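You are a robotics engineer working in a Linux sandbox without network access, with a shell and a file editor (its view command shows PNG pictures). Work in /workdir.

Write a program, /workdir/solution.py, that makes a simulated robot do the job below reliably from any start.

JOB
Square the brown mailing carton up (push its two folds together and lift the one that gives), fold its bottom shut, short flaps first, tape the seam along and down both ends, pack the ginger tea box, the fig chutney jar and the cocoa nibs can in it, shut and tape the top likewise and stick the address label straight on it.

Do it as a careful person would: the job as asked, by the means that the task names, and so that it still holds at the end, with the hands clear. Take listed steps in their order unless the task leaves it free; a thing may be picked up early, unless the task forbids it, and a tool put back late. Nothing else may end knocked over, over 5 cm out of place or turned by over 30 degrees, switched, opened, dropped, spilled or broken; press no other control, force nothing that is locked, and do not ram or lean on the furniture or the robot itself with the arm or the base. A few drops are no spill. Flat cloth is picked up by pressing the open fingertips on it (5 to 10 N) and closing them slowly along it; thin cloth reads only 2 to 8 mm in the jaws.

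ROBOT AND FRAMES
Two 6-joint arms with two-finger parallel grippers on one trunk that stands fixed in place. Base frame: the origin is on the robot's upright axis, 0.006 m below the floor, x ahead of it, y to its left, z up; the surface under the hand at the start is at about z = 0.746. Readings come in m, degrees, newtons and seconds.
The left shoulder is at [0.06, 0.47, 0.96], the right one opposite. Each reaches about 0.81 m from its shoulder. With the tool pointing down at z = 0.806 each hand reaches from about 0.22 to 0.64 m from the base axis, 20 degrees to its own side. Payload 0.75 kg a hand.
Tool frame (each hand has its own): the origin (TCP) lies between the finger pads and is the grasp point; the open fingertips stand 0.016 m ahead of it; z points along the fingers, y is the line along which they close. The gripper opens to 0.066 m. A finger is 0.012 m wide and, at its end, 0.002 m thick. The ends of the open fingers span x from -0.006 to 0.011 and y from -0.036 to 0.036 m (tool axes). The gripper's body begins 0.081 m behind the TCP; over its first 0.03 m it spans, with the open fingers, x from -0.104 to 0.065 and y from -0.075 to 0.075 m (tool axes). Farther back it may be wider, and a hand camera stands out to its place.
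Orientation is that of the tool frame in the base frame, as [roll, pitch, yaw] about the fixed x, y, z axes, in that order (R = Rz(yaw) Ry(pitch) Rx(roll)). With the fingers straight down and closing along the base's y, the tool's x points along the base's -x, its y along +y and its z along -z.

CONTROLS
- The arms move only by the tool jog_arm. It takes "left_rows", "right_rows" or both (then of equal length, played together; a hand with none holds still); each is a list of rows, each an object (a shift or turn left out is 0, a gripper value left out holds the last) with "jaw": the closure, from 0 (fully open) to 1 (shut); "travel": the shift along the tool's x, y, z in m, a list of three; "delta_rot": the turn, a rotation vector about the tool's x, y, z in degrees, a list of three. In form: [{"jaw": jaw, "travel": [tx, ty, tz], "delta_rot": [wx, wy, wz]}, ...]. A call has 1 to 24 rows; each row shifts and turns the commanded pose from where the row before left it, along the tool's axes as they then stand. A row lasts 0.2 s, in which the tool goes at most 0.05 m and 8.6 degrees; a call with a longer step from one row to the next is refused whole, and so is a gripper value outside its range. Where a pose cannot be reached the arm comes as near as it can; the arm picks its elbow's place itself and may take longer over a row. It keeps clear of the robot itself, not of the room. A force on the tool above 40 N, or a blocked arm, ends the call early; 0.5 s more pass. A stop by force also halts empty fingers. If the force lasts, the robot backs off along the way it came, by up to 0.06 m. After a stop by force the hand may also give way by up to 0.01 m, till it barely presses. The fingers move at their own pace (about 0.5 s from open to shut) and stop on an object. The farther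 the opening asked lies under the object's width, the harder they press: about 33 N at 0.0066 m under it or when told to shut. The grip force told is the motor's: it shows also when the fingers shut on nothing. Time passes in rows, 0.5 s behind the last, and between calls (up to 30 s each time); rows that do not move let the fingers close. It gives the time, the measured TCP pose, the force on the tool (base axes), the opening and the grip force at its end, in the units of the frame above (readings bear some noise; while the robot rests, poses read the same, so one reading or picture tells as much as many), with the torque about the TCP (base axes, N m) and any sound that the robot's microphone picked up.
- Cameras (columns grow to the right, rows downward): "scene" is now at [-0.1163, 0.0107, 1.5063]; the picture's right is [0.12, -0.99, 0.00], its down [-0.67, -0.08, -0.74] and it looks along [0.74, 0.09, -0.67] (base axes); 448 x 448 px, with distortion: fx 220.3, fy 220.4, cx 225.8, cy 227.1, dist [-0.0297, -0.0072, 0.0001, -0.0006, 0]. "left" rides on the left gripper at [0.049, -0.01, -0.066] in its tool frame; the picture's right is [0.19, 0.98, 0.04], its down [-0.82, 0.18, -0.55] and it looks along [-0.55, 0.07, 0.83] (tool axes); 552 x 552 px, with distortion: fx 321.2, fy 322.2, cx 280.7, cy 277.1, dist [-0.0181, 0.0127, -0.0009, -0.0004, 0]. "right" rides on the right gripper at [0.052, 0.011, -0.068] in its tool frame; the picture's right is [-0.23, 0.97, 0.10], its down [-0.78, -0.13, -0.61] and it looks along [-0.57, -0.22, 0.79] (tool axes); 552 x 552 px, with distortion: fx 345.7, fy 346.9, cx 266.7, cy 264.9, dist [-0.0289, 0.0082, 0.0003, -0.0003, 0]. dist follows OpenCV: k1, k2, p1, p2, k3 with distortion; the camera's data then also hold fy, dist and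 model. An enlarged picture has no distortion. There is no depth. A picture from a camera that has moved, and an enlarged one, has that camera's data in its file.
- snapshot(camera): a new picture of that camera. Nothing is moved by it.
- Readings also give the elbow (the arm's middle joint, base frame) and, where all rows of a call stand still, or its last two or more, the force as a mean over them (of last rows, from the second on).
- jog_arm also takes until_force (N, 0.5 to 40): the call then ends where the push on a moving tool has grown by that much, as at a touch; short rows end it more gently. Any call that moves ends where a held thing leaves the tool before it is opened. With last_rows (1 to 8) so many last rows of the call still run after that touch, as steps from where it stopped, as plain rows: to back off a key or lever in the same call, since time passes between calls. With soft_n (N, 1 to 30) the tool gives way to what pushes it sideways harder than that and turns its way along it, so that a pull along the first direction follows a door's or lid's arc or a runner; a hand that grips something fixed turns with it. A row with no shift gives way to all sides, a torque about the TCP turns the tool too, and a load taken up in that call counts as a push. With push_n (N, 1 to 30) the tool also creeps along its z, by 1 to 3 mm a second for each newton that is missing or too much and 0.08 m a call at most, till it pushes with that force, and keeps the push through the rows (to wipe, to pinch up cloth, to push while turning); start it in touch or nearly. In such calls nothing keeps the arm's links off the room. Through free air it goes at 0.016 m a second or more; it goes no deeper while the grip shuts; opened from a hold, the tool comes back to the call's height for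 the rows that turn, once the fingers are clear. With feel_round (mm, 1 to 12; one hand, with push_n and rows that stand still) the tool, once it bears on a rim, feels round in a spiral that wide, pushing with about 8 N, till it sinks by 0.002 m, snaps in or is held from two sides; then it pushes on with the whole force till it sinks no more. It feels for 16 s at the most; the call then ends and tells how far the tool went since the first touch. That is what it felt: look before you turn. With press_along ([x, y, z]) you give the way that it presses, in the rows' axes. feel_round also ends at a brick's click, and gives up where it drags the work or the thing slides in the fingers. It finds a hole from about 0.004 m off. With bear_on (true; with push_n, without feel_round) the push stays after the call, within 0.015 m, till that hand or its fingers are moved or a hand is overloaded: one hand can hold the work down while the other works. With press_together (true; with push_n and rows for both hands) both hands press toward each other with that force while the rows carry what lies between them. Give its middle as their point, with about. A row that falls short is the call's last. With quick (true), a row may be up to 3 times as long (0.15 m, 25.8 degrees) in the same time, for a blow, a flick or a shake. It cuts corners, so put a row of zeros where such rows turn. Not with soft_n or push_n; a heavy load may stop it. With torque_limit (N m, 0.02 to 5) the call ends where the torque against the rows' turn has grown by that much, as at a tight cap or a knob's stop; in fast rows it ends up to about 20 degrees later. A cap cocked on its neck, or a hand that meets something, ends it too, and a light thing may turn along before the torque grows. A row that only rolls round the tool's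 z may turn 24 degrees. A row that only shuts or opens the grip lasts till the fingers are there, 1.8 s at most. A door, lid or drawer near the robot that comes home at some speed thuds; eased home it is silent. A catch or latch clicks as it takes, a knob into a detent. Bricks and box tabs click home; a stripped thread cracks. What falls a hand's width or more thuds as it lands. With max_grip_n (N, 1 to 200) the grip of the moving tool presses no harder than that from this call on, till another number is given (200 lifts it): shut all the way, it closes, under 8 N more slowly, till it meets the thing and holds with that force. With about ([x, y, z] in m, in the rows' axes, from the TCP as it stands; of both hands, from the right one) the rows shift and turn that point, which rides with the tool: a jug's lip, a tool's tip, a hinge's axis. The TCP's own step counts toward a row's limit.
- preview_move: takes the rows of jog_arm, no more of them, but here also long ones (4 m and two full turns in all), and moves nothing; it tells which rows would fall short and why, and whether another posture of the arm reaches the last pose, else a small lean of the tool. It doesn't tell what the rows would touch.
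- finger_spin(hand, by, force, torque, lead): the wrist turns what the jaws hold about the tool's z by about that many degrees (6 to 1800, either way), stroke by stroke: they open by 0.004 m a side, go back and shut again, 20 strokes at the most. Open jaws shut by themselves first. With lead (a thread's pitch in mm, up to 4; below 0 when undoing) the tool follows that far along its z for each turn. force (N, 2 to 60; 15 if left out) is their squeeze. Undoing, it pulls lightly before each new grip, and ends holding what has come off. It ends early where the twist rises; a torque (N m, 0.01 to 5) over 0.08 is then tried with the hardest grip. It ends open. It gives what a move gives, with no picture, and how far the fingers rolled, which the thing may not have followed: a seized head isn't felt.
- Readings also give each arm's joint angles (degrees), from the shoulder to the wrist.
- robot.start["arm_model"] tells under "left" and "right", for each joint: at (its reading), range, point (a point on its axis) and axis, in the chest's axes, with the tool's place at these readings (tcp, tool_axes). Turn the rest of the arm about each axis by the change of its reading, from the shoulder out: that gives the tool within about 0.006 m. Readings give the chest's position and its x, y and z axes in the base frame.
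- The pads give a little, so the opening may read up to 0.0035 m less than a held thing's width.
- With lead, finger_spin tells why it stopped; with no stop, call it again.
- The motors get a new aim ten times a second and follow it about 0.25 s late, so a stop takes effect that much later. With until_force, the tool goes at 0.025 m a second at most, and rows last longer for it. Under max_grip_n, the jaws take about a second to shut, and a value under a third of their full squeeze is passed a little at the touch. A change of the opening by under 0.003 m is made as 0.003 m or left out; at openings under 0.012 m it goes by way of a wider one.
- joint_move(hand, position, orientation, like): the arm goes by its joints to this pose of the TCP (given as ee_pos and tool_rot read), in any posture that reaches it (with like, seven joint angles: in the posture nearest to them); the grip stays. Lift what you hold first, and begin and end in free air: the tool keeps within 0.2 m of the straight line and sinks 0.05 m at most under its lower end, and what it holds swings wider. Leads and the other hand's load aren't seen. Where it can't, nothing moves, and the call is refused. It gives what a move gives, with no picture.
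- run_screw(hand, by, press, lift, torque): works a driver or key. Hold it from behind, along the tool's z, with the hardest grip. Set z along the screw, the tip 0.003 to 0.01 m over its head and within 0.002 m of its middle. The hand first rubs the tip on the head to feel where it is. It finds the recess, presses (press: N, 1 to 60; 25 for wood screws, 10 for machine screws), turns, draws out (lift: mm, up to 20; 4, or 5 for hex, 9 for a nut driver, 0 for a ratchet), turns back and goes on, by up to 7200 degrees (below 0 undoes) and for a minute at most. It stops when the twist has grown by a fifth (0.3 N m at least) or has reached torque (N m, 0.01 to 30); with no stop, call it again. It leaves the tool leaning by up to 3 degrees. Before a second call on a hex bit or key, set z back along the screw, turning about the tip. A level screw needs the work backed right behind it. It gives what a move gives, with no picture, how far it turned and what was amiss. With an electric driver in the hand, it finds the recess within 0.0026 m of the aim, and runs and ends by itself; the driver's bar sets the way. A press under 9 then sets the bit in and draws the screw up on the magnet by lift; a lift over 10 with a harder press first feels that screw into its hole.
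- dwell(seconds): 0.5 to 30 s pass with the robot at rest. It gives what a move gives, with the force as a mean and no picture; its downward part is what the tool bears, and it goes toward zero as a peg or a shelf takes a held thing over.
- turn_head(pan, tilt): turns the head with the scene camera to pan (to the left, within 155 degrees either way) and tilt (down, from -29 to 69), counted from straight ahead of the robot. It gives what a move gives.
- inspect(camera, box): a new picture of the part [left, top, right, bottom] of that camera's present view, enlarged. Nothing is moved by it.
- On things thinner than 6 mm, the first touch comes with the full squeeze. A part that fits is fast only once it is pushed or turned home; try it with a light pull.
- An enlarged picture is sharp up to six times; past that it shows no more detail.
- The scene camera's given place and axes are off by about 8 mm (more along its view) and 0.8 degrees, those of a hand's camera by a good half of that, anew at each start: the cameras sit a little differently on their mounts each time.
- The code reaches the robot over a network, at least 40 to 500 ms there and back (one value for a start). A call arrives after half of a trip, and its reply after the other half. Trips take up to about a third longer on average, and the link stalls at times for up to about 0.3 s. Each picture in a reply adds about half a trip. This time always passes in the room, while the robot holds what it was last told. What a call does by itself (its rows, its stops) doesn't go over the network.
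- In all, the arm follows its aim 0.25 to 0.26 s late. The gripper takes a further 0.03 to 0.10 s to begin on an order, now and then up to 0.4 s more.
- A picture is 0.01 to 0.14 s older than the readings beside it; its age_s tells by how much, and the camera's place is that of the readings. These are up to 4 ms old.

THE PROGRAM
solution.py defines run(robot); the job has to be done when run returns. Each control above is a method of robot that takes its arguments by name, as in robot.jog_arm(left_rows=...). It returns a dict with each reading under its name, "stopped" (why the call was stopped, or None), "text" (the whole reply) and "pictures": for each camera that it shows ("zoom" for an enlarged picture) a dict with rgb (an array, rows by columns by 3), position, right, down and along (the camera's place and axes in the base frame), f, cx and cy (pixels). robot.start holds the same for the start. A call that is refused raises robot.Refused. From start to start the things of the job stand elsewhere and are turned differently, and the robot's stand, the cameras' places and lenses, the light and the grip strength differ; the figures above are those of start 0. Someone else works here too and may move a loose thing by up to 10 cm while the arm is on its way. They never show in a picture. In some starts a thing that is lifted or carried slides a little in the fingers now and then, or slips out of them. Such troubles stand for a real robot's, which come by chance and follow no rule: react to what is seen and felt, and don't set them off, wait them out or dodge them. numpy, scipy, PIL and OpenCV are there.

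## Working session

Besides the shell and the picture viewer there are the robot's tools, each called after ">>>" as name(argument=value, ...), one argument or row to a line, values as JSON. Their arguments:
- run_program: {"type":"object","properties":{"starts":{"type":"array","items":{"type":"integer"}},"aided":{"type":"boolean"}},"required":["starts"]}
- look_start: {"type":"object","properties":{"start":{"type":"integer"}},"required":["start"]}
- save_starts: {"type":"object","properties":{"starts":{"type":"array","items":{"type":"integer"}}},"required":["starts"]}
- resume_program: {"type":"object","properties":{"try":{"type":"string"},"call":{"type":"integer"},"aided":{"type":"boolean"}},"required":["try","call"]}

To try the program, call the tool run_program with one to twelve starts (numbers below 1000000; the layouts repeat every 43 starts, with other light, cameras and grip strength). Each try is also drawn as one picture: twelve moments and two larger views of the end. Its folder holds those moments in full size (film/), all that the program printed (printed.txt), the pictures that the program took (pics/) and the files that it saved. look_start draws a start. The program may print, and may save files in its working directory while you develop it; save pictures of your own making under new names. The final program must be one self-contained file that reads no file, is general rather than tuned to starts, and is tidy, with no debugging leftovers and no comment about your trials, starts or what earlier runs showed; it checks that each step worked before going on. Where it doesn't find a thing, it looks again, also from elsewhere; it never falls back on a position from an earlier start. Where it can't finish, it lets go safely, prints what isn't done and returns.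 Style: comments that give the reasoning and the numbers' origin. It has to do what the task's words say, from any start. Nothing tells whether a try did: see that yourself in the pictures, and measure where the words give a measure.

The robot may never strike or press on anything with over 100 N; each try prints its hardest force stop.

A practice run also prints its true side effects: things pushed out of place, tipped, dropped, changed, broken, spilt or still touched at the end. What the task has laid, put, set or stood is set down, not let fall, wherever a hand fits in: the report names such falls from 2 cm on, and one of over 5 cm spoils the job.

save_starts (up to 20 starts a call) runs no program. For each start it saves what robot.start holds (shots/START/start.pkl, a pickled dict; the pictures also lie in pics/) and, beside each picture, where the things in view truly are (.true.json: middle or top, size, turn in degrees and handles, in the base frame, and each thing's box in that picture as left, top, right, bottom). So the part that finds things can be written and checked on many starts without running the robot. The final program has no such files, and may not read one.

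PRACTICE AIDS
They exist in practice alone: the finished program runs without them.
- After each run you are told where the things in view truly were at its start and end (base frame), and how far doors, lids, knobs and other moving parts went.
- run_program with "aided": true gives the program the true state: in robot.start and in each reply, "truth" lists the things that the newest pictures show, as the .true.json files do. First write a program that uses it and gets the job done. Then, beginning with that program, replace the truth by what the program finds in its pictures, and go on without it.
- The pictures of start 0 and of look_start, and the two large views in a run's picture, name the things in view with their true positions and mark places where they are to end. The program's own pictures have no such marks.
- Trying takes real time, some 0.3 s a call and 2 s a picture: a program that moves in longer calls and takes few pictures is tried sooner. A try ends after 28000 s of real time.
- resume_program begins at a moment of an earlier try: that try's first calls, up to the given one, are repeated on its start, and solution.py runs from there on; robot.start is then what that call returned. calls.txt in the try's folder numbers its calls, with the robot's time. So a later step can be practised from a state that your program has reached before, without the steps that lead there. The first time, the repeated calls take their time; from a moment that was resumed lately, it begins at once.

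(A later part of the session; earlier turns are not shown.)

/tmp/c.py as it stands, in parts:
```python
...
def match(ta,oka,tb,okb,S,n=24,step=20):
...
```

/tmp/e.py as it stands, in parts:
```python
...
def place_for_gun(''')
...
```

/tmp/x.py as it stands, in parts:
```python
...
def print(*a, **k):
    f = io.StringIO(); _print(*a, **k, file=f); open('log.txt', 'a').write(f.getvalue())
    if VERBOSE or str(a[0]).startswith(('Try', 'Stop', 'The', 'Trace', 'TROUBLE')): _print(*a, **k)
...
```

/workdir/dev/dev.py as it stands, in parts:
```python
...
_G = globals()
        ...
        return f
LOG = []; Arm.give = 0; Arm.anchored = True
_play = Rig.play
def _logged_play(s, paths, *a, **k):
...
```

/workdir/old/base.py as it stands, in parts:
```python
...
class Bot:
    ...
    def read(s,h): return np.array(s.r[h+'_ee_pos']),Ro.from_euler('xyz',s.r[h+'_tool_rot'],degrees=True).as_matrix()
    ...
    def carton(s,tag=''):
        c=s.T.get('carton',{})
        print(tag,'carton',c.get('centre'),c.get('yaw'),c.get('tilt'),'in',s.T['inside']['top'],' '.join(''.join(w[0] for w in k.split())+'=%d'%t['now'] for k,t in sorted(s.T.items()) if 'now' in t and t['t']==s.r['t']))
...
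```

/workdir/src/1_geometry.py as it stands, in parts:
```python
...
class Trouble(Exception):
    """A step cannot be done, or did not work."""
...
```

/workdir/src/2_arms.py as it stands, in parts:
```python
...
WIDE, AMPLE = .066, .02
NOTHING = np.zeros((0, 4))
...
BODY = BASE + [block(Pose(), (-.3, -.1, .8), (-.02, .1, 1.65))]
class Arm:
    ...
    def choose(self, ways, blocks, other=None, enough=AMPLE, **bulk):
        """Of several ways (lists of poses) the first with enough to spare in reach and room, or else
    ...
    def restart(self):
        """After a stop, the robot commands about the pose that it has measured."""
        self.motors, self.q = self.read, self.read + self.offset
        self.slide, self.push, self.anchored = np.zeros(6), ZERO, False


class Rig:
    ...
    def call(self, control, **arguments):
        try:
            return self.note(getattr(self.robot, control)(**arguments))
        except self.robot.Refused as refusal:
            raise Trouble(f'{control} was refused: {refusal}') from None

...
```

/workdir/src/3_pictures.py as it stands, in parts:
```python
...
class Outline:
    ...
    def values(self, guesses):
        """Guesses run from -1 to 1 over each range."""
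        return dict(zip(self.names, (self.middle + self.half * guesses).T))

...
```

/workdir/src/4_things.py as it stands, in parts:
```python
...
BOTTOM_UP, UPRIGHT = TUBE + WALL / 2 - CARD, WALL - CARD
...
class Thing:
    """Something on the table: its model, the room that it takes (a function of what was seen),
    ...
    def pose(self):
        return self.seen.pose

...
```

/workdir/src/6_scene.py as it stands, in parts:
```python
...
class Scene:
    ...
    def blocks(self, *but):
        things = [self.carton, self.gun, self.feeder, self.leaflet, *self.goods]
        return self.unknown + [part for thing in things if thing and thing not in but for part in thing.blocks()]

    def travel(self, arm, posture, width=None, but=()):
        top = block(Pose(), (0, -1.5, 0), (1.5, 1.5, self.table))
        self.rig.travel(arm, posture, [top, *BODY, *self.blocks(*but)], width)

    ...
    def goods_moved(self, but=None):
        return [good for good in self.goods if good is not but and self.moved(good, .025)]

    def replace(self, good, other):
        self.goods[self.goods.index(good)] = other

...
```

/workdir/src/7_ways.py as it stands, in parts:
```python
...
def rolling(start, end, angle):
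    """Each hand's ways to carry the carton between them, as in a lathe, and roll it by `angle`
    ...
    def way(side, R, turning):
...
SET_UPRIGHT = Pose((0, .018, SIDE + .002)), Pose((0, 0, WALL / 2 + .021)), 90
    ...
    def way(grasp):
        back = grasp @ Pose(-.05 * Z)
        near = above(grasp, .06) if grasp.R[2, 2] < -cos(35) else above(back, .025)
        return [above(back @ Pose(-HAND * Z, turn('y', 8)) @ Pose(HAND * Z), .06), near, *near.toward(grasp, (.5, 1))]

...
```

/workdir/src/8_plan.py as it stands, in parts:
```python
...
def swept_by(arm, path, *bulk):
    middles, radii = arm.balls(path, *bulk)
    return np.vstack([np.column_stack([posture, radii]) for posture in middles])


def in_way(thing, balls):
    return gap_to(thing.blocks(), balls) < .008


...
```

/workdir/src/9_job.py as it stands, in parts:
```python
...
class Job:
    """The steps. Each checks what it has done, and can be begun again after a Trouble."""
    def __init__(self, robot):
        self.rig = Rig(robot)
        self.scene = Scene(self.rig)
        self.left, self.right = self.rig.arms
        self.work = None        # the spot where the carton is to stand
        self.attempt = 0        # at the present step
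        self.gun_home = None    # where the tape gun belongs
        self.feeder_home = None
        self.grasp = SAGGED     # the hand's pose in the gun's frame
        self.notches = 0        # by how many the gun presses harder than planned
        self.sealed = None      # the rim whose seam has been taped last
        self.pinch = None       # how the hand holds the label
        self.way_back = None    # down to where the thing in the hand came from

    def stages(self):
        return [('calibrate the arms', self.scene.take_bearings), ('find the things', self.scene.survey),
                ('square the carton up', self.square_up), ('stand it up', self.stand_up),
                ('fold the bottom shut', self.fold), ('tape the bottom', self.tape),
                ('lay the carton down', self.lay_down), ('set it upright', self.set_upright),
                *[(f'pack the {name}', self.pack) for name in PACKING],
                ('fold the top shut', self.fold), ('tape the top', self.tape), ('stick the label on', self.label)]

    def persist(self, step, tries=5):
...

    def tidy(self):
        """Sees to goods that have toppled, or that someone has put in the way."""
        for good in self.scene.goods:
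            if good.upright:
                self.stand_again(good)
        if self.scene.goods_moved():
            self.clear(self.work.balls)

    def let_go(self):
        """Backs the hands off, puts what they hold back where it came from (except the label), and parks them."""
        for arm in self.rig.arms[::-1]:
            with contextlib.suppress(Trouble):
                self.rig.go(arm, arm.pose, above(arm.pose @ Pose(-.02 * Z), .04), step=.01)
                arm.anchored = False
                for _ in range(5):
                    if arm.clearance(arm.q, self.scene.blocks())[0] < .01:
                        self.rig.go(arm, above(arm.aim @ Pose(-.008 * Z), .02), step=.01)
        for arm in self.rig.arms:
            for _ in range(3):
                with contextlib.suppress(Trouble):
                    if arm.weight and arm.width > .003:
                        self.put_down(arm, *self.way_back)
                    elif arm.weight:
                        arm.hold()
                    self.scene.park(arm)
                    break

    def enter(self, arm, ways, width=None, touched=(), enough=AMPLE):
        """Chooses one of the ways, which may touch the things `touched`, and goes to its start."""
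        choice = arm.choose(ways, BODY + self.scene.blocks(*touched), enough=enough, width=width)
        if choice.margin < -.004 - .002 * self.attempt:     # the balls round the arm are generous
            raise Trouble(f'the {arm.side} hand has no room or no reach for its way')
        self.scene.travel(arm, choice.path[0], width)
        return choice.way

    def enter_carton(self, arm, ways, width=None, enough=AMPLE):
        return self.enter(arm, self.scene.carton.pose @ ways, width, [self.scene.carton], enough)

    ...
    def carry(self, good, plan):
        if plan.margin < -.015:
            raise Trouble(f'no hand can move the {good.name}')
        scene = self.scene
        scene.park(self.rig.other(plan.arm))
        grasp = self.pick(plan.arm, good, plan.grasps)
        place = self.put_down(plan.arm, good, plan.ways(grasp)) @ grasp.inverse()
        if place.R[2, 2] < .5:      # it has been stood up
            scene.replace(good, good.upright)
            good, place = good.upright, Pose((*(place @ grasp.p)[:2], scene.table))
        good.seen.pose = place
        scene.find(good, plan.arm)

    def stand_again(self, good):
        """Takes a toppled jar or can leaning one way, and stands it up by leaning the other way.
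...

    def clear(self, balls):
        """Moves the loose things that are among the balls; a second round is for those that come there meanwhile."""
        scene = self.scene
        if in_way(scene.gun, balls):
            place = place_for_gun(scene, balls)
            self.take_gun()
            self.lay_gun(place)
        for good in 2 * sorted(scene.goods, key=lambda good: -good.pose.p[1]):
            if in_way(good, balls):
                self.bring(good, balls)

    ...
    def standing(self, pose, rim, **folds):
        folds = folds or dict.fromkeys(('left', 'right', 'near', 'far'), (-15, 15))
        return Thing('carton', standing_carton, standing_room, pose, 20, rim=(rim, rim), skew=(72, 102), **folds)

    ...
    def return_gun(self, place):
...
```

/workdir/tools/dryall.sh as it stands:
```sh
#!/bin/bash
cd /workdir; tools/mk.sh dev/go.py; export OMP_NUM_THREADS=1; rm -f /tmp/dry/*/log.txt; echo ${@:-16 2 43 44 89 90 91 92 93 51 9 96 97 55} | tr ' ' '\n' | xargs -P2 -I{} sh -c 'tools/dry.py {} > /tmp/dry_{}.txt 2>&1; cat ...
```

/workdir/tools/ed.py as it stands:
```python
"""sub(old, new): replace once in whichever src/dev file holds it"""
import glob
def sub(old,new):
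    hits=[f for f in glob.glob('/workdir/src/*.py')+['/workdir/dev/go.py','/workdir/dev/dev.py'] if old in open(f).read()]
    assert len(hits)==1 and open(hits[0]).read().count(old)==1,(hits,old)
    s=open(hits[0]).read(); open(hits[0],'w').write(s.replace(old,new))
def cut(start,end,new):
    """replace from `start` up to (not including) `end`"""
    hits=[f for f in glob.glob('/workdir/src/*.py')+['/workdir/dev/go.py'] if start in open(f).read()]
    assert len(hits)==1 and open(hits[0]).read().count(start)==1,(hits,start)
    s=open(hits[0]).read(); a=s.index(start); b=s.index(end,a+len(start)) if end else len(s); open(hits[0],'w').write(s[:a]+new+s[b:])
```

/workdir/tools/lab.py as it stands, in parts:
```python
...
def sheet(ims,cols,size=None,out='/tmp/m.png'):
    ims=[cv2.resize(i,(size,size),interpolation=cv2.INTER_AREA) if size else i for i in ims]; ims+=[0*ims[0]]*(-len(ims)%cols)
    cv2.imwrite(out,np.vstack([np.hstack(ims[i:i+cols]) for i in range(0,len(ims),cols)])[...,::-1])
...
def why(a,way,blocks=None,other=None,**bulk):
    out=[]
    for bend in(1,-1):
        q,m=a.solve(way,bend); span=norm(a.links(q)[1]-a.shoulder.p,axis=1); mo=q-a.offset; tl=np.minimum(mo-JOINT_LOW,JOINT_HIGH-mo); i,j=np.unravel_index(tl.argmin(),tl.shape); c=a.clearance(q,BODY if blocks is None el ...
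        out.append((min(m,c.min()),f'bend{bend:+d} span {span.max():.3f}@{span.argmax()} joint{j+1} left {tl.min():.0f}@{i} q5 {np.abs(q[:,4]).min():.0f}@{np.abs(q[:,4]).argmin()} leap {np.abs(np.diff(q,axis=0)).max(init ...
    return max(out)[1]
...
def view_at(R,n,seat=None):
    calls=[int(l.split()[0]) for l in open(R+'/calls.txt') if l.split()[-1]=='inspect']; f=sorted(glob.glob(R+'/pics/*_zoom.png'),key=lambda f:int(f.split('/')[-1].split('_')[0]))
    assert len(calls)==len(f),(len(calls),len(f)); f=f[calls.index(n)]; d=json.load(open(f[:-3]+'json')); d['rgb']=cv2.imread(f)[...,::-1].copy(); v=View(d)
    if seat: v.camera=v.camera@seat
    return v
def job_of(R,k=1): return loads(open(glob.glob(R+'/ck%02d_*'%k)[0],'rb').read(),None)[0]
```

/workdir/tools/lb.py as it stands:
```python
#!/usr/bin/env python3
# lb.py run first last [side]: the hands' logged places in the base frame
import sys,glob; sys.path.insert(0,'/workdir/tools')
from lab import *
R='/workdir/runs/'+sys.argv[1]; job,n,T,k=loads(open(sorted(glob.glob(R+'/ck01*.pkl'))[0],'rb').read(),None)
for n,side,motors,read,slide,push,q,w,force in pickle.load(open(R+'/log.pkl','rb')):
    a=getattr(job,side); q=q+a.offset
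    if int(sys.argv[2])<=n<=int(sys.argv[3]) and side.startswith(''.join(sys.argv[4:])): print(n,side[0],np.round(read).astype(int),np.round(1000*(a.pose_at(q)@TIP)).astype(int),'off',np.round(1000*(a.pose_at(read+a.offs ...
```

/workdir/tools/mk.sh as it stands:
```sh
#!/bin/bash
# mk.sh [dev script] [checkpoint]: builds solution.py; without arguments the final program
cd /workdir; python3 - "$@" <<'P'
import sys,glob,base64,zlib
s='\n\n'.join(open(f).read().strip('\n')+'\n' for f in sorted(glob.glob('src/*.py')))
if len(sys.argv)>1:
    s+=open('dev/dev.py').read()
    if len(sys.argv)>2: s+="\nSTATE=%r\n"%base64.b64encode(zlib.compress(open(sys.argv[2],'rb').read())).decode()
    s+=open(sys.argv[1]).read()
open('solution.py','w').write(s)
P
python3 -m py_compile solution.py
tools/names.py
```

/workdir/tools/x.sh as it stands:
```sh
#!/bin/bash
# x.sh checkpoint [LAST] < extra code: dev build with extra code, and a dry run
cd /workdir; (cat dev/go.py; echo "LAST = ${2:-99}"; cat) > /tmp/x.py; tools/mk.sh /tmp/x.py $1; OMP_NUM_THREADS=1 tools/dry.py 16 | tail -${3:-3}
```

```bash
cd /workdir && grep -B4 "TROUBLE" runs/121_start68/log.txt | cut -c1-170; grep -B22 "TROUBLE" runs/121_start69/log.txt | grep -v "^      at" | cut -c1-150; grep -h "taped down" runs/121_*/log.txt | awk '{printf $4" "}'; cat > /tmp/a.py <<'E'
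exec(open('/workdir/tools/lab.py').read())
sheet([view_at('runs/121_start71',490).rgb,view_at('runs/121_start69',308).rgb,view_at('runs/121_start72',275).rgb],3,400)
E
python3 /tmp/a.py
```

```text
  263 look jar q0.71 (0.556 -0.044 41) moved [-2  0] width=0.0501 height=0.0659 err [-3  2] 0 [0.052, 0.052, 0.066]
  264 look standing_carton q0.80 (0.323 -0.223 -70) moved [ 0 -1] skew=90.3 near=51.7 far=34.3
        true tilt 90 yaw -70.0 mid [ 0.323 -0.224  0.871] bbf=44 btf=1 bw=91 fbf=51 ftf=2 lbf=88 ltf=0 lw=89 rbf=88
  265 enter right -0.005 #2 [ -14.   20.  113. -118. -103.   11.] ['settle', 'roll']
TROUBLE n=265 tape settle roll enter: the right hand has no room or no reach for its way
  278 felt 3.4
  280 felt 2.0
  282 felt 3.8
  284 felt 2.7
  286 felt 4.6
   TXT 287 heard: snap
  288 rolled [-119   13  137] harder 1 h[  3   5 -11] slope 72 side -11 roller [-144  -24  121] wall [-113   -2] w22.3
  292 look tea_box q0.88 (0.404 0.084 58) moved [0 0] length=0.0785 width=0.0479 height=0.0561 err [-1 -2] 0 [0.079, 0.048, 0.057]
  293 look can q0.96 (0.274 -0.565 38) moved [-1 -2] width=0.0506 height=0.0749 err [ 0 -3] 0 [0.05, 0.05, 0.077]
  294 look jar q0.44 (0.560 -0.182 30) moved [ 1 -1] width=0.0525 height=0.0648 err [ 0 -2] 0 [0.052, 0.052, 0.066]
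  295 look jar q0.44 (0.561 -0.182 30) moved [ 2 -1] width=0.0518 height=0.064 err [ 1 -2] 0 [0.052, 0.052, 0.066]
  296 look jar q0.43 (0.561 -0.182 30) moved [0 0] width=0.0525 height=0.0642 err [ 1 -2] 0 [0.052, 0.052, 0.066]
  299 gauge: roller moved [-5  0 33] lean 28 | grip 23.6 true h[ 2  2 -7] slope 113 side -15 roller [187 -70 189] wall [-115   -3]
  305 look tape_gun(hand) q0.89 (0.346 -0.717 30) moved [8 0]  err [ 0 -3] 1 
  307 look taped_carton q0.78 (0.345 -0.215 -75) moved [-2  1] skew=89.3
        true tilt 90 yaw -75.0 mid [ 0.346 -0.215  0.861] rw=89
  308 taped down 0.020
TROUBLE n=308 tape: the tape does not run along the seam and down both ends
0.060 0.060 0.060 0.060 0.060 0.060 0.060 0.060 0.060 0.060 0.060 0.060 0.020 0.060 0.060 0.060 0.060 0.060 0.026 0.060 
```

View /tmp/m.png

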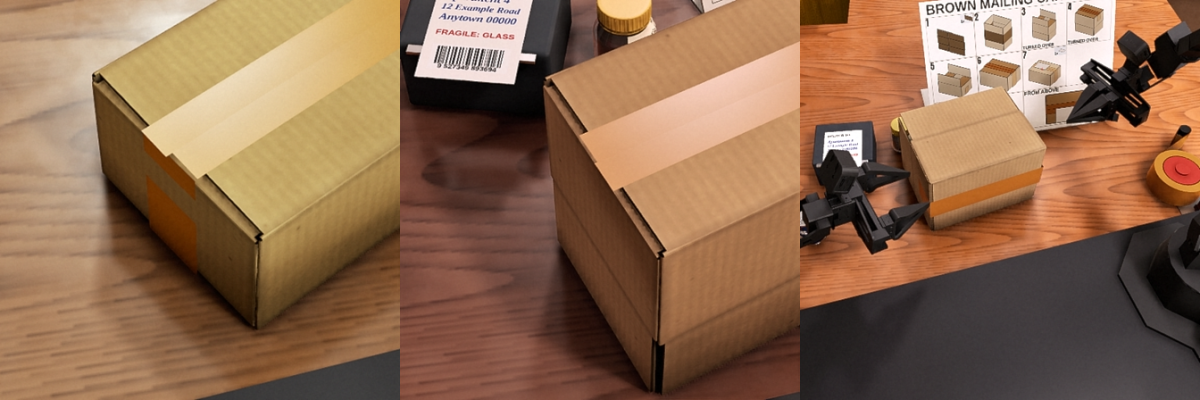

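```bash
cd /workdir && python3 - <<'E'
import glob,re
for f in sorted(glob.glob('runs/1[12]*_start*/log.txt')):
    st=None;o={}
    for l in open(f):
        if l.startswith('=='): st=l.split()[1]; cnt=0
        m=re.match(r'\s+(\d+) look (\w+_carton) q(\S+) .*moved \[\s*(-?\d+)\s+(-?\d+)\]',l)
        if m and float(m[3])>.66 and st not in o and (st,m[2]) in (('2','standing_carton'),('5','lying_carton'),('6','standing_carton')): o[st]=f'{m[4]},{m[5]}'
    if len(o)>1: print(f[5:-8].replace('_start',':'),*o.values(),end=' | ')
E
sed -n 69,75p src/7_ways.py; tools/lb.py 121_start72 264 273
```

```text
110:172 -7,1 -4,2 -6,2 | 110:175 -3,0 -6,-2 -9,-1 | 110:176 -5,-2 -4,-1 -6,0 | 110:177 -4,0 -2,0 -5,-1 | 110:179 -3,1 -4,-1 -6,-1 | 110:180 -6,1 -4,7 -1,2 | 110:183 -3,0 -1,-1 -4,0 | 110:189 -6,2 -1,2 -3,0 | 111:173 -3,2 -2,2 -3,2 | 111:181 -3,0 -5,-1 -6,0 | 111:182 -6,2 -4,0 -6,3 | 111:184 -4,1 -5,1 -6,1 | 111:185 -3,-1 0,2 -3,0 | 111:186 -5,2 -4,4 -1,0 | 111:187 -4,2 -2,1 -5,1 | 111:188 -5,0 -7,3 -9,1 | 111:190 -8,1 -2,2 -6,-1 | 113:216 -5,0 -2,0 -5,0 | 113:219 -7,1 -4,-1 -2,0 | 113:221 -4,-2 -3,0 -4,1 | 113:223 -6,1 -8,3 -9,1 | 113:225 -4,0 3,2 -2,1 | 113:228 -4,1 -3,2 -6,0 | 113:231 -2,0 -5,3 -2,0 | 113:233 -4,-1 -1,1 -2,0 | 113:234 -2,-1 -4,3 -5,1 | 114:20 -5,0 -4,2 -2,1 | 114:21 -6,1 -3,3 -2,2 | 114:22 -2,-1 -5,-2 -5,-3 | 114:23 -4,2 -3,5 -5,1 | 114:24 -4,3 -4,3 -6,-1 | 114:26 -6,2 -5,1 -6,1 | 114:27 -4,-1 -4,-2 -8,-1 | 114:28 -6,-1 9,2 -3,-2 | 114:29 -6,-1 -1,-1 -4,-1 | 116:22 -5,2 -5,3 -9,0 | 118:25 -8,3 -1,4 0,1 | 121:63 -5,0 -1,3 -6,1 | 121:64 -4,2 -4,1 -7,1 | 121:65 -6,1 -6,-1 -7,0 | 121:66 -6,3 -3,1 -7,1 | 121:67 -5,2 -2,4 -1,1 | 121:68 -10,2 2,2 -5,2 | 121:69 -6,3 -1,2 -1,0 | 121:70 -4,1 -1,3 -4,2 | 121:71 -6,2 -2,4 -2,1 | 121:72 -6,1 55,18 | SET_UPRIGHT = Pose((0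, .018, SIDE + .002)), Pose((0, 0, WALL / 2 + .021)), 90
ON_ITS_SIDE = Pose((0, -.025, 0))

# While folding, the left hand leans in from the left with its jaws one above the other, and the
# right one comes from above with its jaws along x; the bulky sides point away from the robot.
FOLDERS = [tool(yaw, tilt, -90) for yaw, tilt in ((0, 48), (0, 57), (-15, 55), (0, 40))]
WEDGE, BACKING_JAWS = tool(90, 0), .048
265 l [ -53   33  106   37  -54 -112] [326 -78 952] off [-1  2 -1] P [0 0 0] F [-7  9  5]
267 r [ -12   29  102   60  102 -141] [ 412 -355  946] off [ 2 -3  0] P [0 0 0] F [-10   2   2]
269 l [ -53   48  100   33  -62 -106] [329 -88 862] off [ 1  1 -1] P [0 0 0] F [-6  7  6]
269 r [ -11   41  103   59   96 -152] [ 410 -345  856] off [ 2 -3  1] P [0 0 0] F [-9  2  4]
270 l [ -54   50   95   32  -59 -107] [ 334 -107  862] off [-1  1  3] P [ 2 -8  0] F [-9 18  8]
270 r [  -7   40  105   62   94 -152] [ 404 -326  856] off [-1  2  0] P [-2  8  0] F [12 -7 -7]
271 l [-64  35 101  18 -38 -12] [ 298 -125  911] off [-3 -2  8] P [ 2 -8  2] F [ 4 -8 -8]
271 r [ -13   26  119   59   97 -152] [ 354 -348  911] off [0 0 2] P [-2  8  2] F [10 -5 -7]
272 l [-63  45 104  14 -49  -6] [ 293 -105  834] off [ 1  3 -1] P [0 0 0] F [  5 -10  -8]
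272 r [ -16   40  115   56   92 -162] [ 358 -367  834] off [ 1 -2  0] P [0 0 0] F [-7  4  5]
273 l [-63  30 109  17 -39 -11] [291 -95 924] off [-1  3 -1] P [0 0 0] F [ 4 -9 -7]
273 r [ -17   26  115   56  100 -150] [ 361 -377  924] off [ 4 -2 -1] P [0 0 0] F [-2  2 -6]
```

```bash
cd /workdir && cat > /tmp/a.py <<'E'
exec(open('/workdir/tools/lab.py').read())
job=job_of('runs/121_start72',6); sc=job.scene
ways=rolling(sc.carton.pose@SET_UPRIGHT[0],job.work.pose@SET_UPRIGHT[1],90)
for t in [sc.feeder,sc.leaflet,*sc.goods]:
  for w in ways[0]: print(t.name[:6],why(job.left,w,BODY+t.blocks(),width=WIDE)[-16:],end=' | ')
  print()
E
python3 /tmp/a.py
```

```text
label  22 clear 0.000@2 | label  22 clear 0.001@2 | label   clear -0.022@11 | label  2 clear -0.033@1 | label   clear -0.033@11 | 
leafle 2 clear 0.015@11 | leafle 2 clear 0.028@11 | leafle  clear -0.022@11 | leafle 2 clear 0.031@11 | leafle  clear -0.033@11 | 
ginger 2 clear 0.015@11 | ginger 2 clear 0.028@11 | ginger  clear -0.022@11 | ginger 2 clear 0.031@11 | ginger  clear -0.033@11 | 
cocoa  2 clear -0.017@1 | cocoa  2 clear -0.030@1 | cocoa   clear -0.022@11 | cocoa  2 clear -0.042@1 | cocoa   clear -0.033@11 | 
fig ch 2 clear 0.015@11 | fig ch 2 clear 0.028@11 | fig ch  clear -0.022@11 | fig ch 2 clear 0.031@11 | fig ch  clear -0.033@11 | 
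```

```bash
cd /workdir && python3 - <<'E'
exec(open('tools/ed.py').read())
sub('''        self.way_back = None    # down to where the thing in the hand came from
''','''        self.way_back = None    # down to where the thing in the hand came from
        self.cramped = None     # the room that an arm has lacked, and the things that it was to touch there
''')
sub('''('tape the top', self.tape), ('stick the label on', self.label)]''','''('tape the top', self.tape),
                ('stick the label on', self.label), ('put the tape gun back', lambda: self.return_gun(self.gun_home))]''')
cut('    def tidy(self):','    def let_go(self):','''    def tidy(self):
        """Sees to goods that have toppled, and to loose things that have come to be in the way."""
        cramped, self.cramped = self.cramped, None
        for good in self.scene.goods:
            if good.upright:
                self.stand_again(good)
        if self.scene.goods_moved() or cramped:
            room, touched = cramped or (NOTHING, ())
            self.clear(np.vstack([room, self.work.balls]), touched)

''')
cut('        choice = arm.choose(ways, BODY + self.scene.blocks(*touched), enough=enough, width=width)\n        if choice.margin < -.004','    def enter_carton','''        scene = self.scene
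        choice = arm.choose(ways, BODY + scene.blocks(*touched), enough=enough, width=width)
        if choice.margin < -.004 - .002 * self.attempt:     # the balls round the arm are generous
            if choice.margin < -.006:
                free = arm.choose(ways, BODY + scene.blocks(*touched, scene.gun, *scene.goods), width=width)
                self.cramped = swept_by(arm, free.path, width), touched
            raise Trouble(f'the {arm.side} hand has no room or no reach for its way')
        scene.travel(arm, choice.path[0], width)
        return choice.way

''')
sub("    def clear(self, balls):","    def clear(self, balls, but=()):")
sub("        if in_way(scene.gun, balls):\n            place = place_for_gun(scene, balls)\n","        if in_way(scene.gun, balls) and scene.gun not in but:\n            place = place_for_gun(scene, balls)\n")
sub("            if in_way(good, balls):\n                self.bring","            if in_way(good, balls) and good not in but:\n                self.bring")
E
tools/dryall.sh 16 97; ls runs/121_start71/ck* runs/121_start72/ck*; echo "VERBOSE=False" | tools/x.sh runs/121_start72/ck06_282.pkl
```

```text
== dry 16: 334 calls, 42 pics, sim 951 s, cpu 21 s
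== dry 97: 356 calls, 42 pics, sim 982 s, cpu 22 s
runs/121_start71/ck00_56.pkl
runs/121_start71/ck01_68.pkl
runs/121_start71/ck02_163.pkl
runs/121_start71/ck03_179.pkl
runs/121_start71/ck04_205.pkl
runs/121_start71/ck05_283.pkl
runs/121_start71/ck06_297.pkl
runs/121_start71/ck07_311.pkl
runs/121_start71/ck08_334.pkl
runs/121_start71/ck09_381.pkl
runs/121_start71/ck10_399.pkl
runs/121_start71/ck11_422.pkl
runs/121_start72/ck00_56.pkl
runs/121_start72/ck01_68.pkl
runs/121_start72/ck02_131.pkl
runs/121_start72/ck03_146.pkl
runs/121_start72/ck04_172.pkl
runs/121_start72/ck05_260.pkl
runs/121_start72/ck06_282.pkl
AttributeError: 'Job' object has no attribute 'cramped'

== dry 16: 0 calls, 0 pics, sim 0 s, cpu 0 s
```

```bash
cd /workdir && python3 - <<'E'
exec(open('tools/ed.py').read())
cut('    def tidy(self):','    def let_go(self):','''    def tidy(self):
        """Sees to goods that have toppled, and to loose things that have come to be in the way."""
        scene, (room, touched), self.cramped = self.scene, self.cramped, (NOTHING, ())
        for good in scene.goods:
            if good.upright:
                self.stand_again(good)
        moved = scene.goods_moved()
        self.clear(np.vstack([room, self.work.balls]), but=[
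            *touched, *[thing for thing in (scene.gun, *scene.goods) if thing not in moved and not in_way(thing, room)]])

''')
sub("self.cramped = None     # the room","self.cramped = NOTHING, ()      # the room")
sub("Arm.anchored = True\n","Arm.anchored = True; Job.cramped = NOTHING, ()\n")
E
echo "VERBOSE=False
def before(job, robot): _G['TRIES']=5" | tools/x.sh runs/121_start72/ck06_282.pkl
```

```text
Trying again, as the left hand has no room or no reach for its way.
The end
== dry 16: 195 calls, 23 pics, sim 549 s, cpu 4 s
```

```bash
cd /workdir && echo "VERBOSE=False
def before(job, robot): _G['TRIES']=5" | tools/x.sh runs/121_start72/ck06_282.pkl 6
```

```text
Trying again, as the left hand has no room or no reach for its way.
The end
== dry 16: 32 calls, 2 pics, sim 85 s, cpu 1 s
```

>>> resume_program(
  try="121_start72",
  call=282,
  aided=true,
)

```text
start 72: the program ran to its end; ended at 719 s after 49 calls; force stops 0; side effects: none; picture: runs/122_start72/film.png
truly, at the start (base frame, m): brown mailing carton middle [0.366, -0.201, 0.739], turned -99.0 degrees; ginger tea box middle [0.254, 0.04, 0.766], turned -95.0 degrees; brown mailing carton inside top [0.322, -0.194, 0.815], turned -99.0 degrees; fig chutney jar middle [0.339, -0.049, 0.77], turned -115.0 degrees; cocoa nibs can middle [0.372, 0.107, 0.774], turned -155.0 degrees; address label middle [0.497, 0.021, 0.812], turned -99.0 degrees; label feeder middle [0.523, 0.017, 0.774], turned -99.0 degrees; brown mailing carton left bottom flap middle [0.288, -0.152, 0.745], turned to 0.0 degrees (shut 90.0, open 0.0); brown mailing carton left wall middle [0.372, -0.166, 0.745], turned to 2.0 degrees (shut 90.0, open 0.0); brown mailing carton front bottom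 flap middle [0.278, -0.186, 0.739], turned to 0.0 degrees (shut 90.0, open 0.0); brown mailing carton left top flap middle [0.456, -0.18, 0.745], turned to 0.0 degrees (shut 90.0, open 0.0); brown mailing carton front top flap middle [0.454, -0.216, 0.739], turned to 0.0 degrees (shut 90.0, open 0.0); brown mailing carton back wall middle [0.341, -0.349, 0.748], turned to 178.0 degrees (shut 90.0, open 0.0); brown mailing carton back bottom flap middle [0.254, -0.334, 0.748], turned to 0.0 degrees (shut 90.0, open 0.0); brown mailing carton back top flap middle [0.429, -0.363, 0.748], turned to 0.0 degrees (shut 90.0, open 0.0); carton leaflet middle [0.608, -0.392, 0.869], turned -94.0 degrees
truly, at the end (base frame, m): brown mailing carton middle [0.422, -0.214, 0.789], turned -76.0 degrees; ginger tea box middle [0.276, 0.222, 0.766], turned 74.0 degrees; fig chutney jar middle [0.553, -0.109, 0.77], turned -19.0 degrees; cocoa nibs can middle [0.239, -0.483, 0.774], turned -68.0 degrees; address label middle [0.497, 0.021, 0.812], turned -99.0 degrees; brown mailing carton right top flap middle [0.374, -0.341, 0.874], turned to -0.0 degrees (shut 90.0, open 0.0); brown mailing carton left top flap middle [0.32, -0.123, 0.874], turned to -0.0 degrees (shut 90.0, open 0.0); brown mailing carton left wall middle [0.32, -0.123, 0.789], turned to 89.9 degrees (shut 90.0, open 0.0); brown mailing carton right wall middle [0.373, -0.341, 0.789], turned to 89.9 degrees (shut 90.0, open 0.0); brown mailing carton left bottom flap middle [0.329, -0.16, 0.742], turned to 89.8 degrees (shut 90.0, open 0.0); brown mailing carton front top flap middle [0.421, -0.214, 0.878], turned to 1.1 degrees (shut 90.0, open 0.0); brown mailing carton right bottom flap middle [0.364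, -0.304, 0.742], turned to 89.8 degrees (shut 90.0, open 0.0); brown mailing carton back top flap middle [0.272, -0.25, 0.878], turned to 0.0 degrees (shut 90.0, open 0.0); brown mailing carton back wall middle [0.272, -0.25, 0.789], turned to 90.1 degrees (shut 90.0, open 0.0); carton leaflet middle [0.609, -0.392, 0.869], turned -94.0 degrees; brown mailing carton front bottom flap middle [0.385, -0.223, 0.739], turned to 90.1 degrees (shut 90.0, open 0.0)
truly, parts that move: brown mailing carton left bottom flap turns from 90 (shut) to 0 (open) degrees: 0 at the start, 0 to 90.9 on the way, 89.8 at the end; brown mailing carton left wall turns from 90 (shut) to 0 (open) degrees: 2 at the start, 2 to 134.6 on the way, 89.9 at the end; brown mailing carton front bottom flap turns from 90 (shut) to 0 (open) degrees: 0 at the start, 0 to 90.3 on the way, 90.1 at the end; brown mailing carton left top flap turns from 90 (shut) to 0 (open) degrees: 0 at the start, 0 to 0 on the way, -0 at the end; brown mailing carton front top flap turns from 90 (shut) to 0 (open) degrees: 0 at the start, -0.1 to 2.6 on the way, 1.1 at the end; brown mailing carton back wall turns from 90 (shut) to 0 (open) degrees: 178 at the start, 45.4 to 178 on the way, 90.1 at the end; brown mailing carton back bottom flap turns from 90 (shut) to 0 (open) degrees: 0 at the start, 0 to 90.3 on the way, 90.1 at the end; brown mailing carton back top flap turns from 90 (shut) to 0 (open) degrees: 0 at the start, -0.9 to 2.5 on the way, 0 at the end
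TROUBLE n=289 set_upright roll enter: the left hand has no room or no reach for its way
Trying again, as the left hand has no room or no reach for its way.
The end
```

```bash
cd /workdir && cat > /tmp/extra1.py <<'E'
VERBOSE=False
def before(job, robot):
    _G['TRIES']=5; sc=job.scene
    sc.gun.seen.pose = standing((.356,-.507,sc.gun.pose.p[2]),56)
    sc.carton = Thing('carton', taped_carton, taped_room, standing((.371,-.223,sc.table),-67), 20, rim=(UPRIGHT,UPRIGHT), skew=(82, 98))
    if not _G.get('DRY'):
        robot.n = 490
        job.rig.call('dwell', seconds=.5)
        for a in job.rig.arms: a.restart()
E
tools/x.sh runs/121_start71/ck11_422.pkl 99 < /tmp/extra1.py
```

```text
Trying again, as the right hand has no room or no reach for its way.
The end
== dry 16: 108 calls, 16 pics, sim 297 s, cpu 2 s
```

>>> resume_program(
  try="121_start71",
  call=490,
  aided=true,
)

```text
start 71: the program ran to its end; ended at 1341 s after 133 calls; force stops 0; side effects: none; picture: runs/123_start71/film.png
truly, at the start (base frame, m): brown mailing carton middle [0.362, -0.122, 0.74], turned -82.0 degrees; ginger tea box middle [0.302, 0.173, 0.77], turned -113.0 degrees; brown mailing carton inside top [0.318, -0.128, 0.817], turned -82.0 degrees; fig chutney jar middle [0.366, 0.071, 0.771], turned -86.0 degrees; cocoa nibs can middle [0.375, 0.176, 0.775], turned -76.0 degrees; address label middle [0.514, 0.101, 0.813], turned -115.0 degrees; brown mailing carton left bottom flap middle [0.273, -0.099, 0.746], turned to 0.0 degrees (shut 90.0, open 0.0); brown mailing carton front bottom flap middle [0.275, -0.134, 0.74], turned to 0.0 degrees (shut 90.0, open 0.0); brown mailing carton left wall middle [0.357, -0.087, 0.746], turned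 to 2.0 degrees (shut 90.0, open 0.0); brown mailing carton back bottom flap middle [0.296, -0.283, 0.749], turned to 0.0 degrees (shut 90.0, open 0.0); label feeder middle [0.538, 0.09, 0.776], turned -115.0 degrees; brown mailing carton back wall middle [0.384, -0.27, 0.749], turned to 178.0 degrees (shut 90.0, open 0.0); brown mailing carton left top flap middle [0.442, -0.075, 0.746], turned to 0.0 degrees (shut 90.0, open 0.0); brown mailing carton front top flap middle [0.45, -0.109, 0.74], turned to 0.0 degrees (shut 90.0, open 0.0); brown mailing carton back top flap middle [0.472, -0.257, 0.749], turned to 0.0 degrees (shut 90.0, open 0.0); red tape gun middle [0.36, -0.504, 0.767], turned 58.0 degrees
truly, at the end (base frame, m): brown mailing carton middle [0.429, -0.204, 0.791], turned -78.0 degrees; ginger tea box middle [0.379, -0.247, 0.777], turned 178.0 degrees; fig chutney jar middle [0.314, -0.208, 0.777], turned 62.0 degrees; cocoa nibs can middle [0.363, -0.179, 0.782], turned -31.0 degrees; address label middle [0.335, -0.226, 0.843], turned -167.0 degrees; red tape gun middle [0.362, -0.502, 0.767], turned 56.0 degrees; brown mailing carton right top flap middle [0.369, -0.295, 0.837], turned to 89.9 degrees (shut 90.0, open 0.0); brown mailing carton right wall middle [0.378, -0.332, 0.791], turned to 88.2 degrees (shut 90.0, open 0.0)
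truly, parts that move: brown mailing carton left bottom flap turns from 90 (shut) to 0 (open) degrees: 0 at the start, 0 to 94.5 on the way, 89.7 at the end; brown mailing carton front bottom flap turns from 90 (shut) to 0 (open) degrees: 0 at the start, 0 to 90.3 on the way, 90 at the end; brown mailing carton left wall turns from 90 (shut) to 0 (open) degrees: 2 at the start, 2 to 133.4 on the way, 88.2 at the end; brown mailing carton back bottom flap turns from 90 (shut) to 0 (open) degrees: 0 at the start, 0 to 90.3 on the way, 90 at the end; brown mailing carton back wall turns from 90 (shut) to 0 (open) degrees: 178 at the start, 46.6 to 178 on the way, 91.8 at the end; brown mailing carton left top flap turns from 90 (shut) to 0 (open) degrees: 0 at the start, 0 to 90 on the way, 89.9 at the end; brown mailing carton front top flap turns from 90 (shut) to 0 (open) degrees: 0 at the start, -0.1 to 90.3 on the way, 90.2 at the end; brown mailing carton back top flap turns from 90 (shut) to 0 (open) degrees: 0 at the start, -0.4 to 90.3 on the way, 90.2 at the end
TROUBLE n=494 tape settle roll enter: the right hand has no room or no reach for its way
Trying again, as the right hand has no room or no reach for its way.
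The end
```

```bash
cd /workdir && sed -n '/^# .*gun/,/^def goods_grasps/p' src/7_ways.py | head -150; cat tools/ends.py
```

```text
# The hand leans back as far as the robot's body lets it. When lifted, the gun sags in the fingers
# till its handle meets the hand, at a lean of 36 degrees.
LEANS = 30, 15, 0, -10, -20
SAG = 36
SAGGED = gun_grasp(SAG).shifted((-.006, 0, -.004))
GUN_BALLS = np.array([(x, HANDLE[1], -.004, .022) for x in (-.14, -.11, -.08)] + [
    (*ROLL + .025 * heading(angle), .034) for angle in range(0, 360, 60)] + [(.11, -.03, 0, .03), (*ROLLER, .028)])


def gun_ways(grasp=SAGGED):
    """In its frame, ways down to where the gun lies. It turns about its nose there, by as much as it sags."""
    def hand(lean, share):
        lifted = max(lean, 0)
        gun = nose @ Pose(R=turn('y', share * (SAG - lifted))) @ nose.inverse()
        held = gun_grasp(lean + share * (lifted - lean))
        return Pose(gun @ held.p, held.R) @ SAGGED.inverse() @ grasp

    nose = Pose((ROLLER[0], 0, -GUN_HALF))
    return [[above(hand(lean, 1), .06), *[hand(lean, share) for share in np.linspace(1, 0, 4)]] for lean in LEANS]


def laying(place, grasp):
    """Ways to lay the gun down, short by what the hand sinks under its push: fingertips that open on the table jam."""
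    return [above(place, max(.005, .009 - GUN_HALF - (way[-1] @ TIP)[2])) @ way for way in gun_ways(grasp)]


def carried(balls, grasp):
    return np.column_stack([grasp.inverse() @ balls[:, :3], balls[:, 3]])


def taping(frame, rim, grasp, slope=37):
    """The gun's runs on a carton at `frame`, by name. Each entry gives the roller's x and height over the
    top, the handle's slope (90 is upright, less leans ahead and stretches the arm) and the push along x and z."""
    wall, top = OUTSIDE + ROLLER_RADIUS - .001, ROLLER_RADIUS - .003
    seam = [(x, top, ramp(x, (-.1, .03, .1), (58, 76, 80)), -1.8, -3.5) for x in np.linspace(.072, -.108, 6)]
    # The roller may trail by 20 mm, as arm and fingers give. So it goes well past each edge before
    # it turns, or it would be jammed against the face that it is leaving.
    runs = {'near': [(wall + .04, .03, 74, 0, 0), (wall + .025, -.058, 82, 0, 0)],
            # At a slope under 78 the gun's frame would bear on the top edge instead.
            'right end': [(wall, -.058, 82, -2.6, 0), (wall, -.034, 82, -2.6, 0)],
            'right edge': [(wall, -.002, 82, -2.6, 2), (wall, top + .009, 80, -1.8, 1.5),
                           (END - .005, top, 80, -1.8, -2), seam[0]],
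            'right seam': seam[1:2], 'left seam': seam[2:],
            'left edge': [(x, top, 56, -1.8, -3.5) for x in (-.114, -.12, -.127, -.135)],
            # From a slope of 41 on, the blade keeps the roller off the card. The arm is at its
            # longest here, so it begins at `slope` and flattens as the wrist comes down.
            'left end': [(-wall, -.011 - .019 * k, max(34, slope - 2 * k), 2.5, 0) for k in range(3)],
            'cut': [(-wall, -.05, 64, 3, 0)],
            'away': [(-wall - .04, -.05, 60, 0, 0), (-wall - .04, .05, 70, 0, 0), (.1, .05, 76, 0, 0)]}

    def hand(x, z, angle, along, up):
        # The push along the seam twists the gun in the jaws, which takes the roller off the seam.
        y = ramp(along, (-2.6, -1.8, 0, 2.5), (-.007, -.009, 0, .017))
        return touching((x, y, rim + 2 * CARD + z), turn('y', angle) @ turn('x', 90) @ grasp.R,
                        grasp.inverse() @ ROLLER, (along, 0, up))

    return {name: frame @ [hand(*entry) for entry in run] for name, run in runs.items()}


def joined(runs):
    return sum(runs.values(), [])


def shoving(distance):
    """In the feeder's frame: ways for both open fingertips to slide it along its x. They push low,
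    so that it does not tip, and a little upwards, so that they do not wedge it on the table."""
    ahead = np.sign(distance)
    return [[touching((ahead * (way - .059), 0, z), tool(90 - 90 * ahead, tilt), TOE, push * vec(ahead, 0, .7))
             for way, z, push in ((-.025, .13, 0), (-.015, .03, 0), (0, .03, 0), (0, .03, 12), (abs(distance), .03, 12),
                                  (abs(distance) - .015, .03, 0), (abs(distance) - .025, .13, 0))] for tilt in (45, 30, 15)]


# How far the fingertips reach over the label's edge, and how wide they open for that.
LABEL_GRIP, LABEL_JAWS = .014, .03
LABEL_BALLS = np.array([(0, 0, .055, .04), (0, 0, .09, .04)])
# As on the leaflet: lengthwise on the top, towards one long side.
LABEL_PLACE = Pose((0, -.02, UPRIGHT + 2 * CARD))
# How the hand may hold it: the jaws one above the other, and the fingers along it or at an angle.
PINCHES = [turn('x', angle) @ turn('z', spin) for angle in (0, 15, -15, 30, 40) for spin in (-90, 90)]


def peeling(pinch):
    """In the feeder's frame: ways to the label's free edge, and away with it."""
    return [[touching((0, LABEL_EDGE + y, FEEDER_TOP + z), tool(90, tilt) @ pinch) for y, z in (
        (-.025, .05), (-.012, .004), (LABEL_GRIP, 0), (-.01, .015), (-.03, .04), (-.04, .1))] for tilt in (70, 60)]


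def labelling(pinch):
    """The label droops so that its free end hangs 0.055 m under the fingertips and 0.083 m ahead.
    That end is put down first; then the hand sinks in an arc about it."""
    return LABEL_PLACE @ [touching((LABEL_LENGTH / 2 - back, 0, z), tool(0, tilt) @ pinch) for back, z, tilt in (
        (.083, .11, 70), (.083, .055, 70), (.094, .03, 67), (.099, .007, 64), (.135, .025, 64), (.17, .08, 64))]


def dabbing(x, height=0):
    """Both right fingertips on the label, side by side across it."""
    return LABEL_PLACE @ touching((x, 0, height), tool(180, 15), TOE, ZERO if height else -6 * Z)


# Where each article stands in the carton, the hand's tilt, and how far off the middle and how deep
# under the top it grips. The hand is as wide as the carton, so it enters slantwise; this keeps it
# 5 mm or more from the flaps and the goods. The lowest article is where the right flap dips in.
# The jar is held by its lid, as fingertips slip off its sloping shoulder.
PACKING = {'ginger tea box': SimpleNamespace(x=.031, y=.021, yaw=77, tilt=26, along=.012, depth=.012),
           'cocoa nibs can': SimpleNamespace(x=-.044, y=.023, yaw=127, tilt=19, along=0, depth=.012),
           'fig chutney jar': SimpleNamespace(x=-.029, y=-.041, yaw=-102, tilt=22, along=0, depth=.002)}


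def goods_grasps(thing, tilt, along=0):
#!/usr/bin/env python3
# ends.py RUNPREFIX...: the left end after each strip
exec(open('/workdir/tools/lab.py').read())
ims=[]; out=[]
for R in sorted(sum((glob.glob('/workdir/runs/%s*'%a) for a in sys.argv[1:]),[])):
    pend=False; st=''
    for l in open(R+'/log.txt'):
        if l.startswith('== '): st=l.split()[1]
        if ' rolled ' in l: pend=True
        m=re.match(r'\s+(\d+) look taped_carton q(\S+) \((\S+) (\S+) (\S+)\)',l)
        if m and pend and float(m[2])>.66:
            pend=False; sc=job_of(R).scene; v=view_at(R,int(m[1]),sc.seat); rim=BOTTOM_UP if st=='4' else UPRIGHT
            s=Outline(taped_carton,standing((float(m[3]),float(m[4]),sc.table),float(m[5])),x=.002,y=.002,yaw=1,rim=(rim,rim),skew=(82,98)).fit([v])
            y,d=np.meshgrid(np.linspace(.09,-.09,150),np.linspace(-.03,.08,92)); P=np.dstack([-END-CARD/2+y*cos(s.skew)+np.maximum(-d,0),y,rim+2*CARD-np.maximum(d,0)])
            im=cv2.remap(v.rgb,v.project(s.pose@P).astype(np.float32),None,1); v.__dict__.pop('edges',0); name='%s %s n%s'%(R.split('start')[1],st,m[1]); out.append((name,v,s))
            im=np.uint8(255*(im/255)**.7)
            for k in (0,.022,.044): im[int((k+.03)/.11*91),:8]=(0,255,0)
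            cv2.putText(im,name,(2,12),0,.42,(0,0,0),1); ims.append(im)
sheet(ims,8); open('/tmp/ends.pkl','wb').write(dumps(out))
```

```bash
cd /workdir && cat tools/plans.py | head -40; ls /tmp/scene*.pkl | wc -l; ls /tmp/*.py
```

```text
import json,glob,numpy as np,cv2,pickle
exec(open('/workdir/dev/base.py').read())
W=np.zeros((5*330,4*490,3),np.uint8)
for s in range(20):
    T={}
    for f in glob.glob(f'shots/{s}/pics/*.true.json'):
        for t in json.load(open(f))['things']: T[t['name']]=t
    p=pickle.load(open(f'shots/{s}/start.pkl','rb'))['pictures']['scene']
    i=T['brown mailing carton inside']; c=dict(yaw=i['yaw'],centre=A(*i['top'])+np.cross(Z,hd(i['yaw']))*.045); zt=T['fig chutney jar']['foot_top_z'][0]
    k=340
    jj,ii=np.meshgrid(np.arange(486),np.arange(326)); P=np.stack([.95-ii/k,.52-jj/k,0*ii+zt],-1)
    uv=project(p,P).astype(np.float32); im=cv2.remap(p['rgb'],uv[...,0],uv[...,1],cv2.INTER_CUBIC)[...,::-1].copy()
    px=lambda q:(int((.52-q[1])*k),int((.95-q[0])*k))
    def rect(c,yaw,a0,a1,b,col):
        u=hd(yaw);v=np.cross(Z,u); cv2.polylines(im,[np.array([px(np.array(c)+u*a+v*bb) for a,bb in((a0,-b),(a1,-b),(a1,b),(a0,b))])],True,col,1)
    rect(c['centre'],c['yaw'],-.11,.26,.125,(0,255,0))
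    for n,t in T.items():
        if 'size' in t and 'carton' not in n or 'leaflet' in n: rect(t['centre'],t['yaw'],-t['size'][0]/2,t['size'][0]/2,t['size'][1]/2,(255,255,0))
    for h in SH: cv2.circle(im,px(SH[h]),int(.59*k),(255,0,255),1)
    cv2.putText(im,str(s),(5,25),0,.9,(0,255,255),2)
    W[s//4*330:s//4*330+326,s%4*490:s%4*490+486]=im
cv2.imwrite('/tmp/m.png',W)
14
/tmp/a.py
/tmp/a2.py
/tmp/ard.py
/tmp/b.py
/tmp/ba.py
/tmp/ba2.py
/tmp/c.py
/tmp/cal.py
/tmp/col.py
/tmp/d.py
/tmp/e.py
/tmp/e1.py
/tmp/e2.py
/tmp/e3.py
/tmp/ed1.py
/tmp/ed2.py
/tmp/ed3.py
/tmp/ed4.py
/tmp/ed5.py
/tmp/edge.py
/tmp/extra1.py
/tmp/f.py
/tmp/g.py
/tmp/h.py
/tmp/k.py
/tmp/l1.py
/tmp/l25.py
/tmp/l25b.py
/tmp/l25c.py
/tmp/l25d.py
/tmp/l25e.py
/tmp/lab_extra.py
/tmp/lag.py
/tmp/lay.py
/tmp/o.py
/tmp/p.py
/tmp/q.py
/tmp/r1.py
/tmp/r2.py
/tmp/t.py
/tmp/tape_extra.py
/tmp/tj.py
/tmp/v.py
/tmp/x.py
/tmp/x_old.py
```

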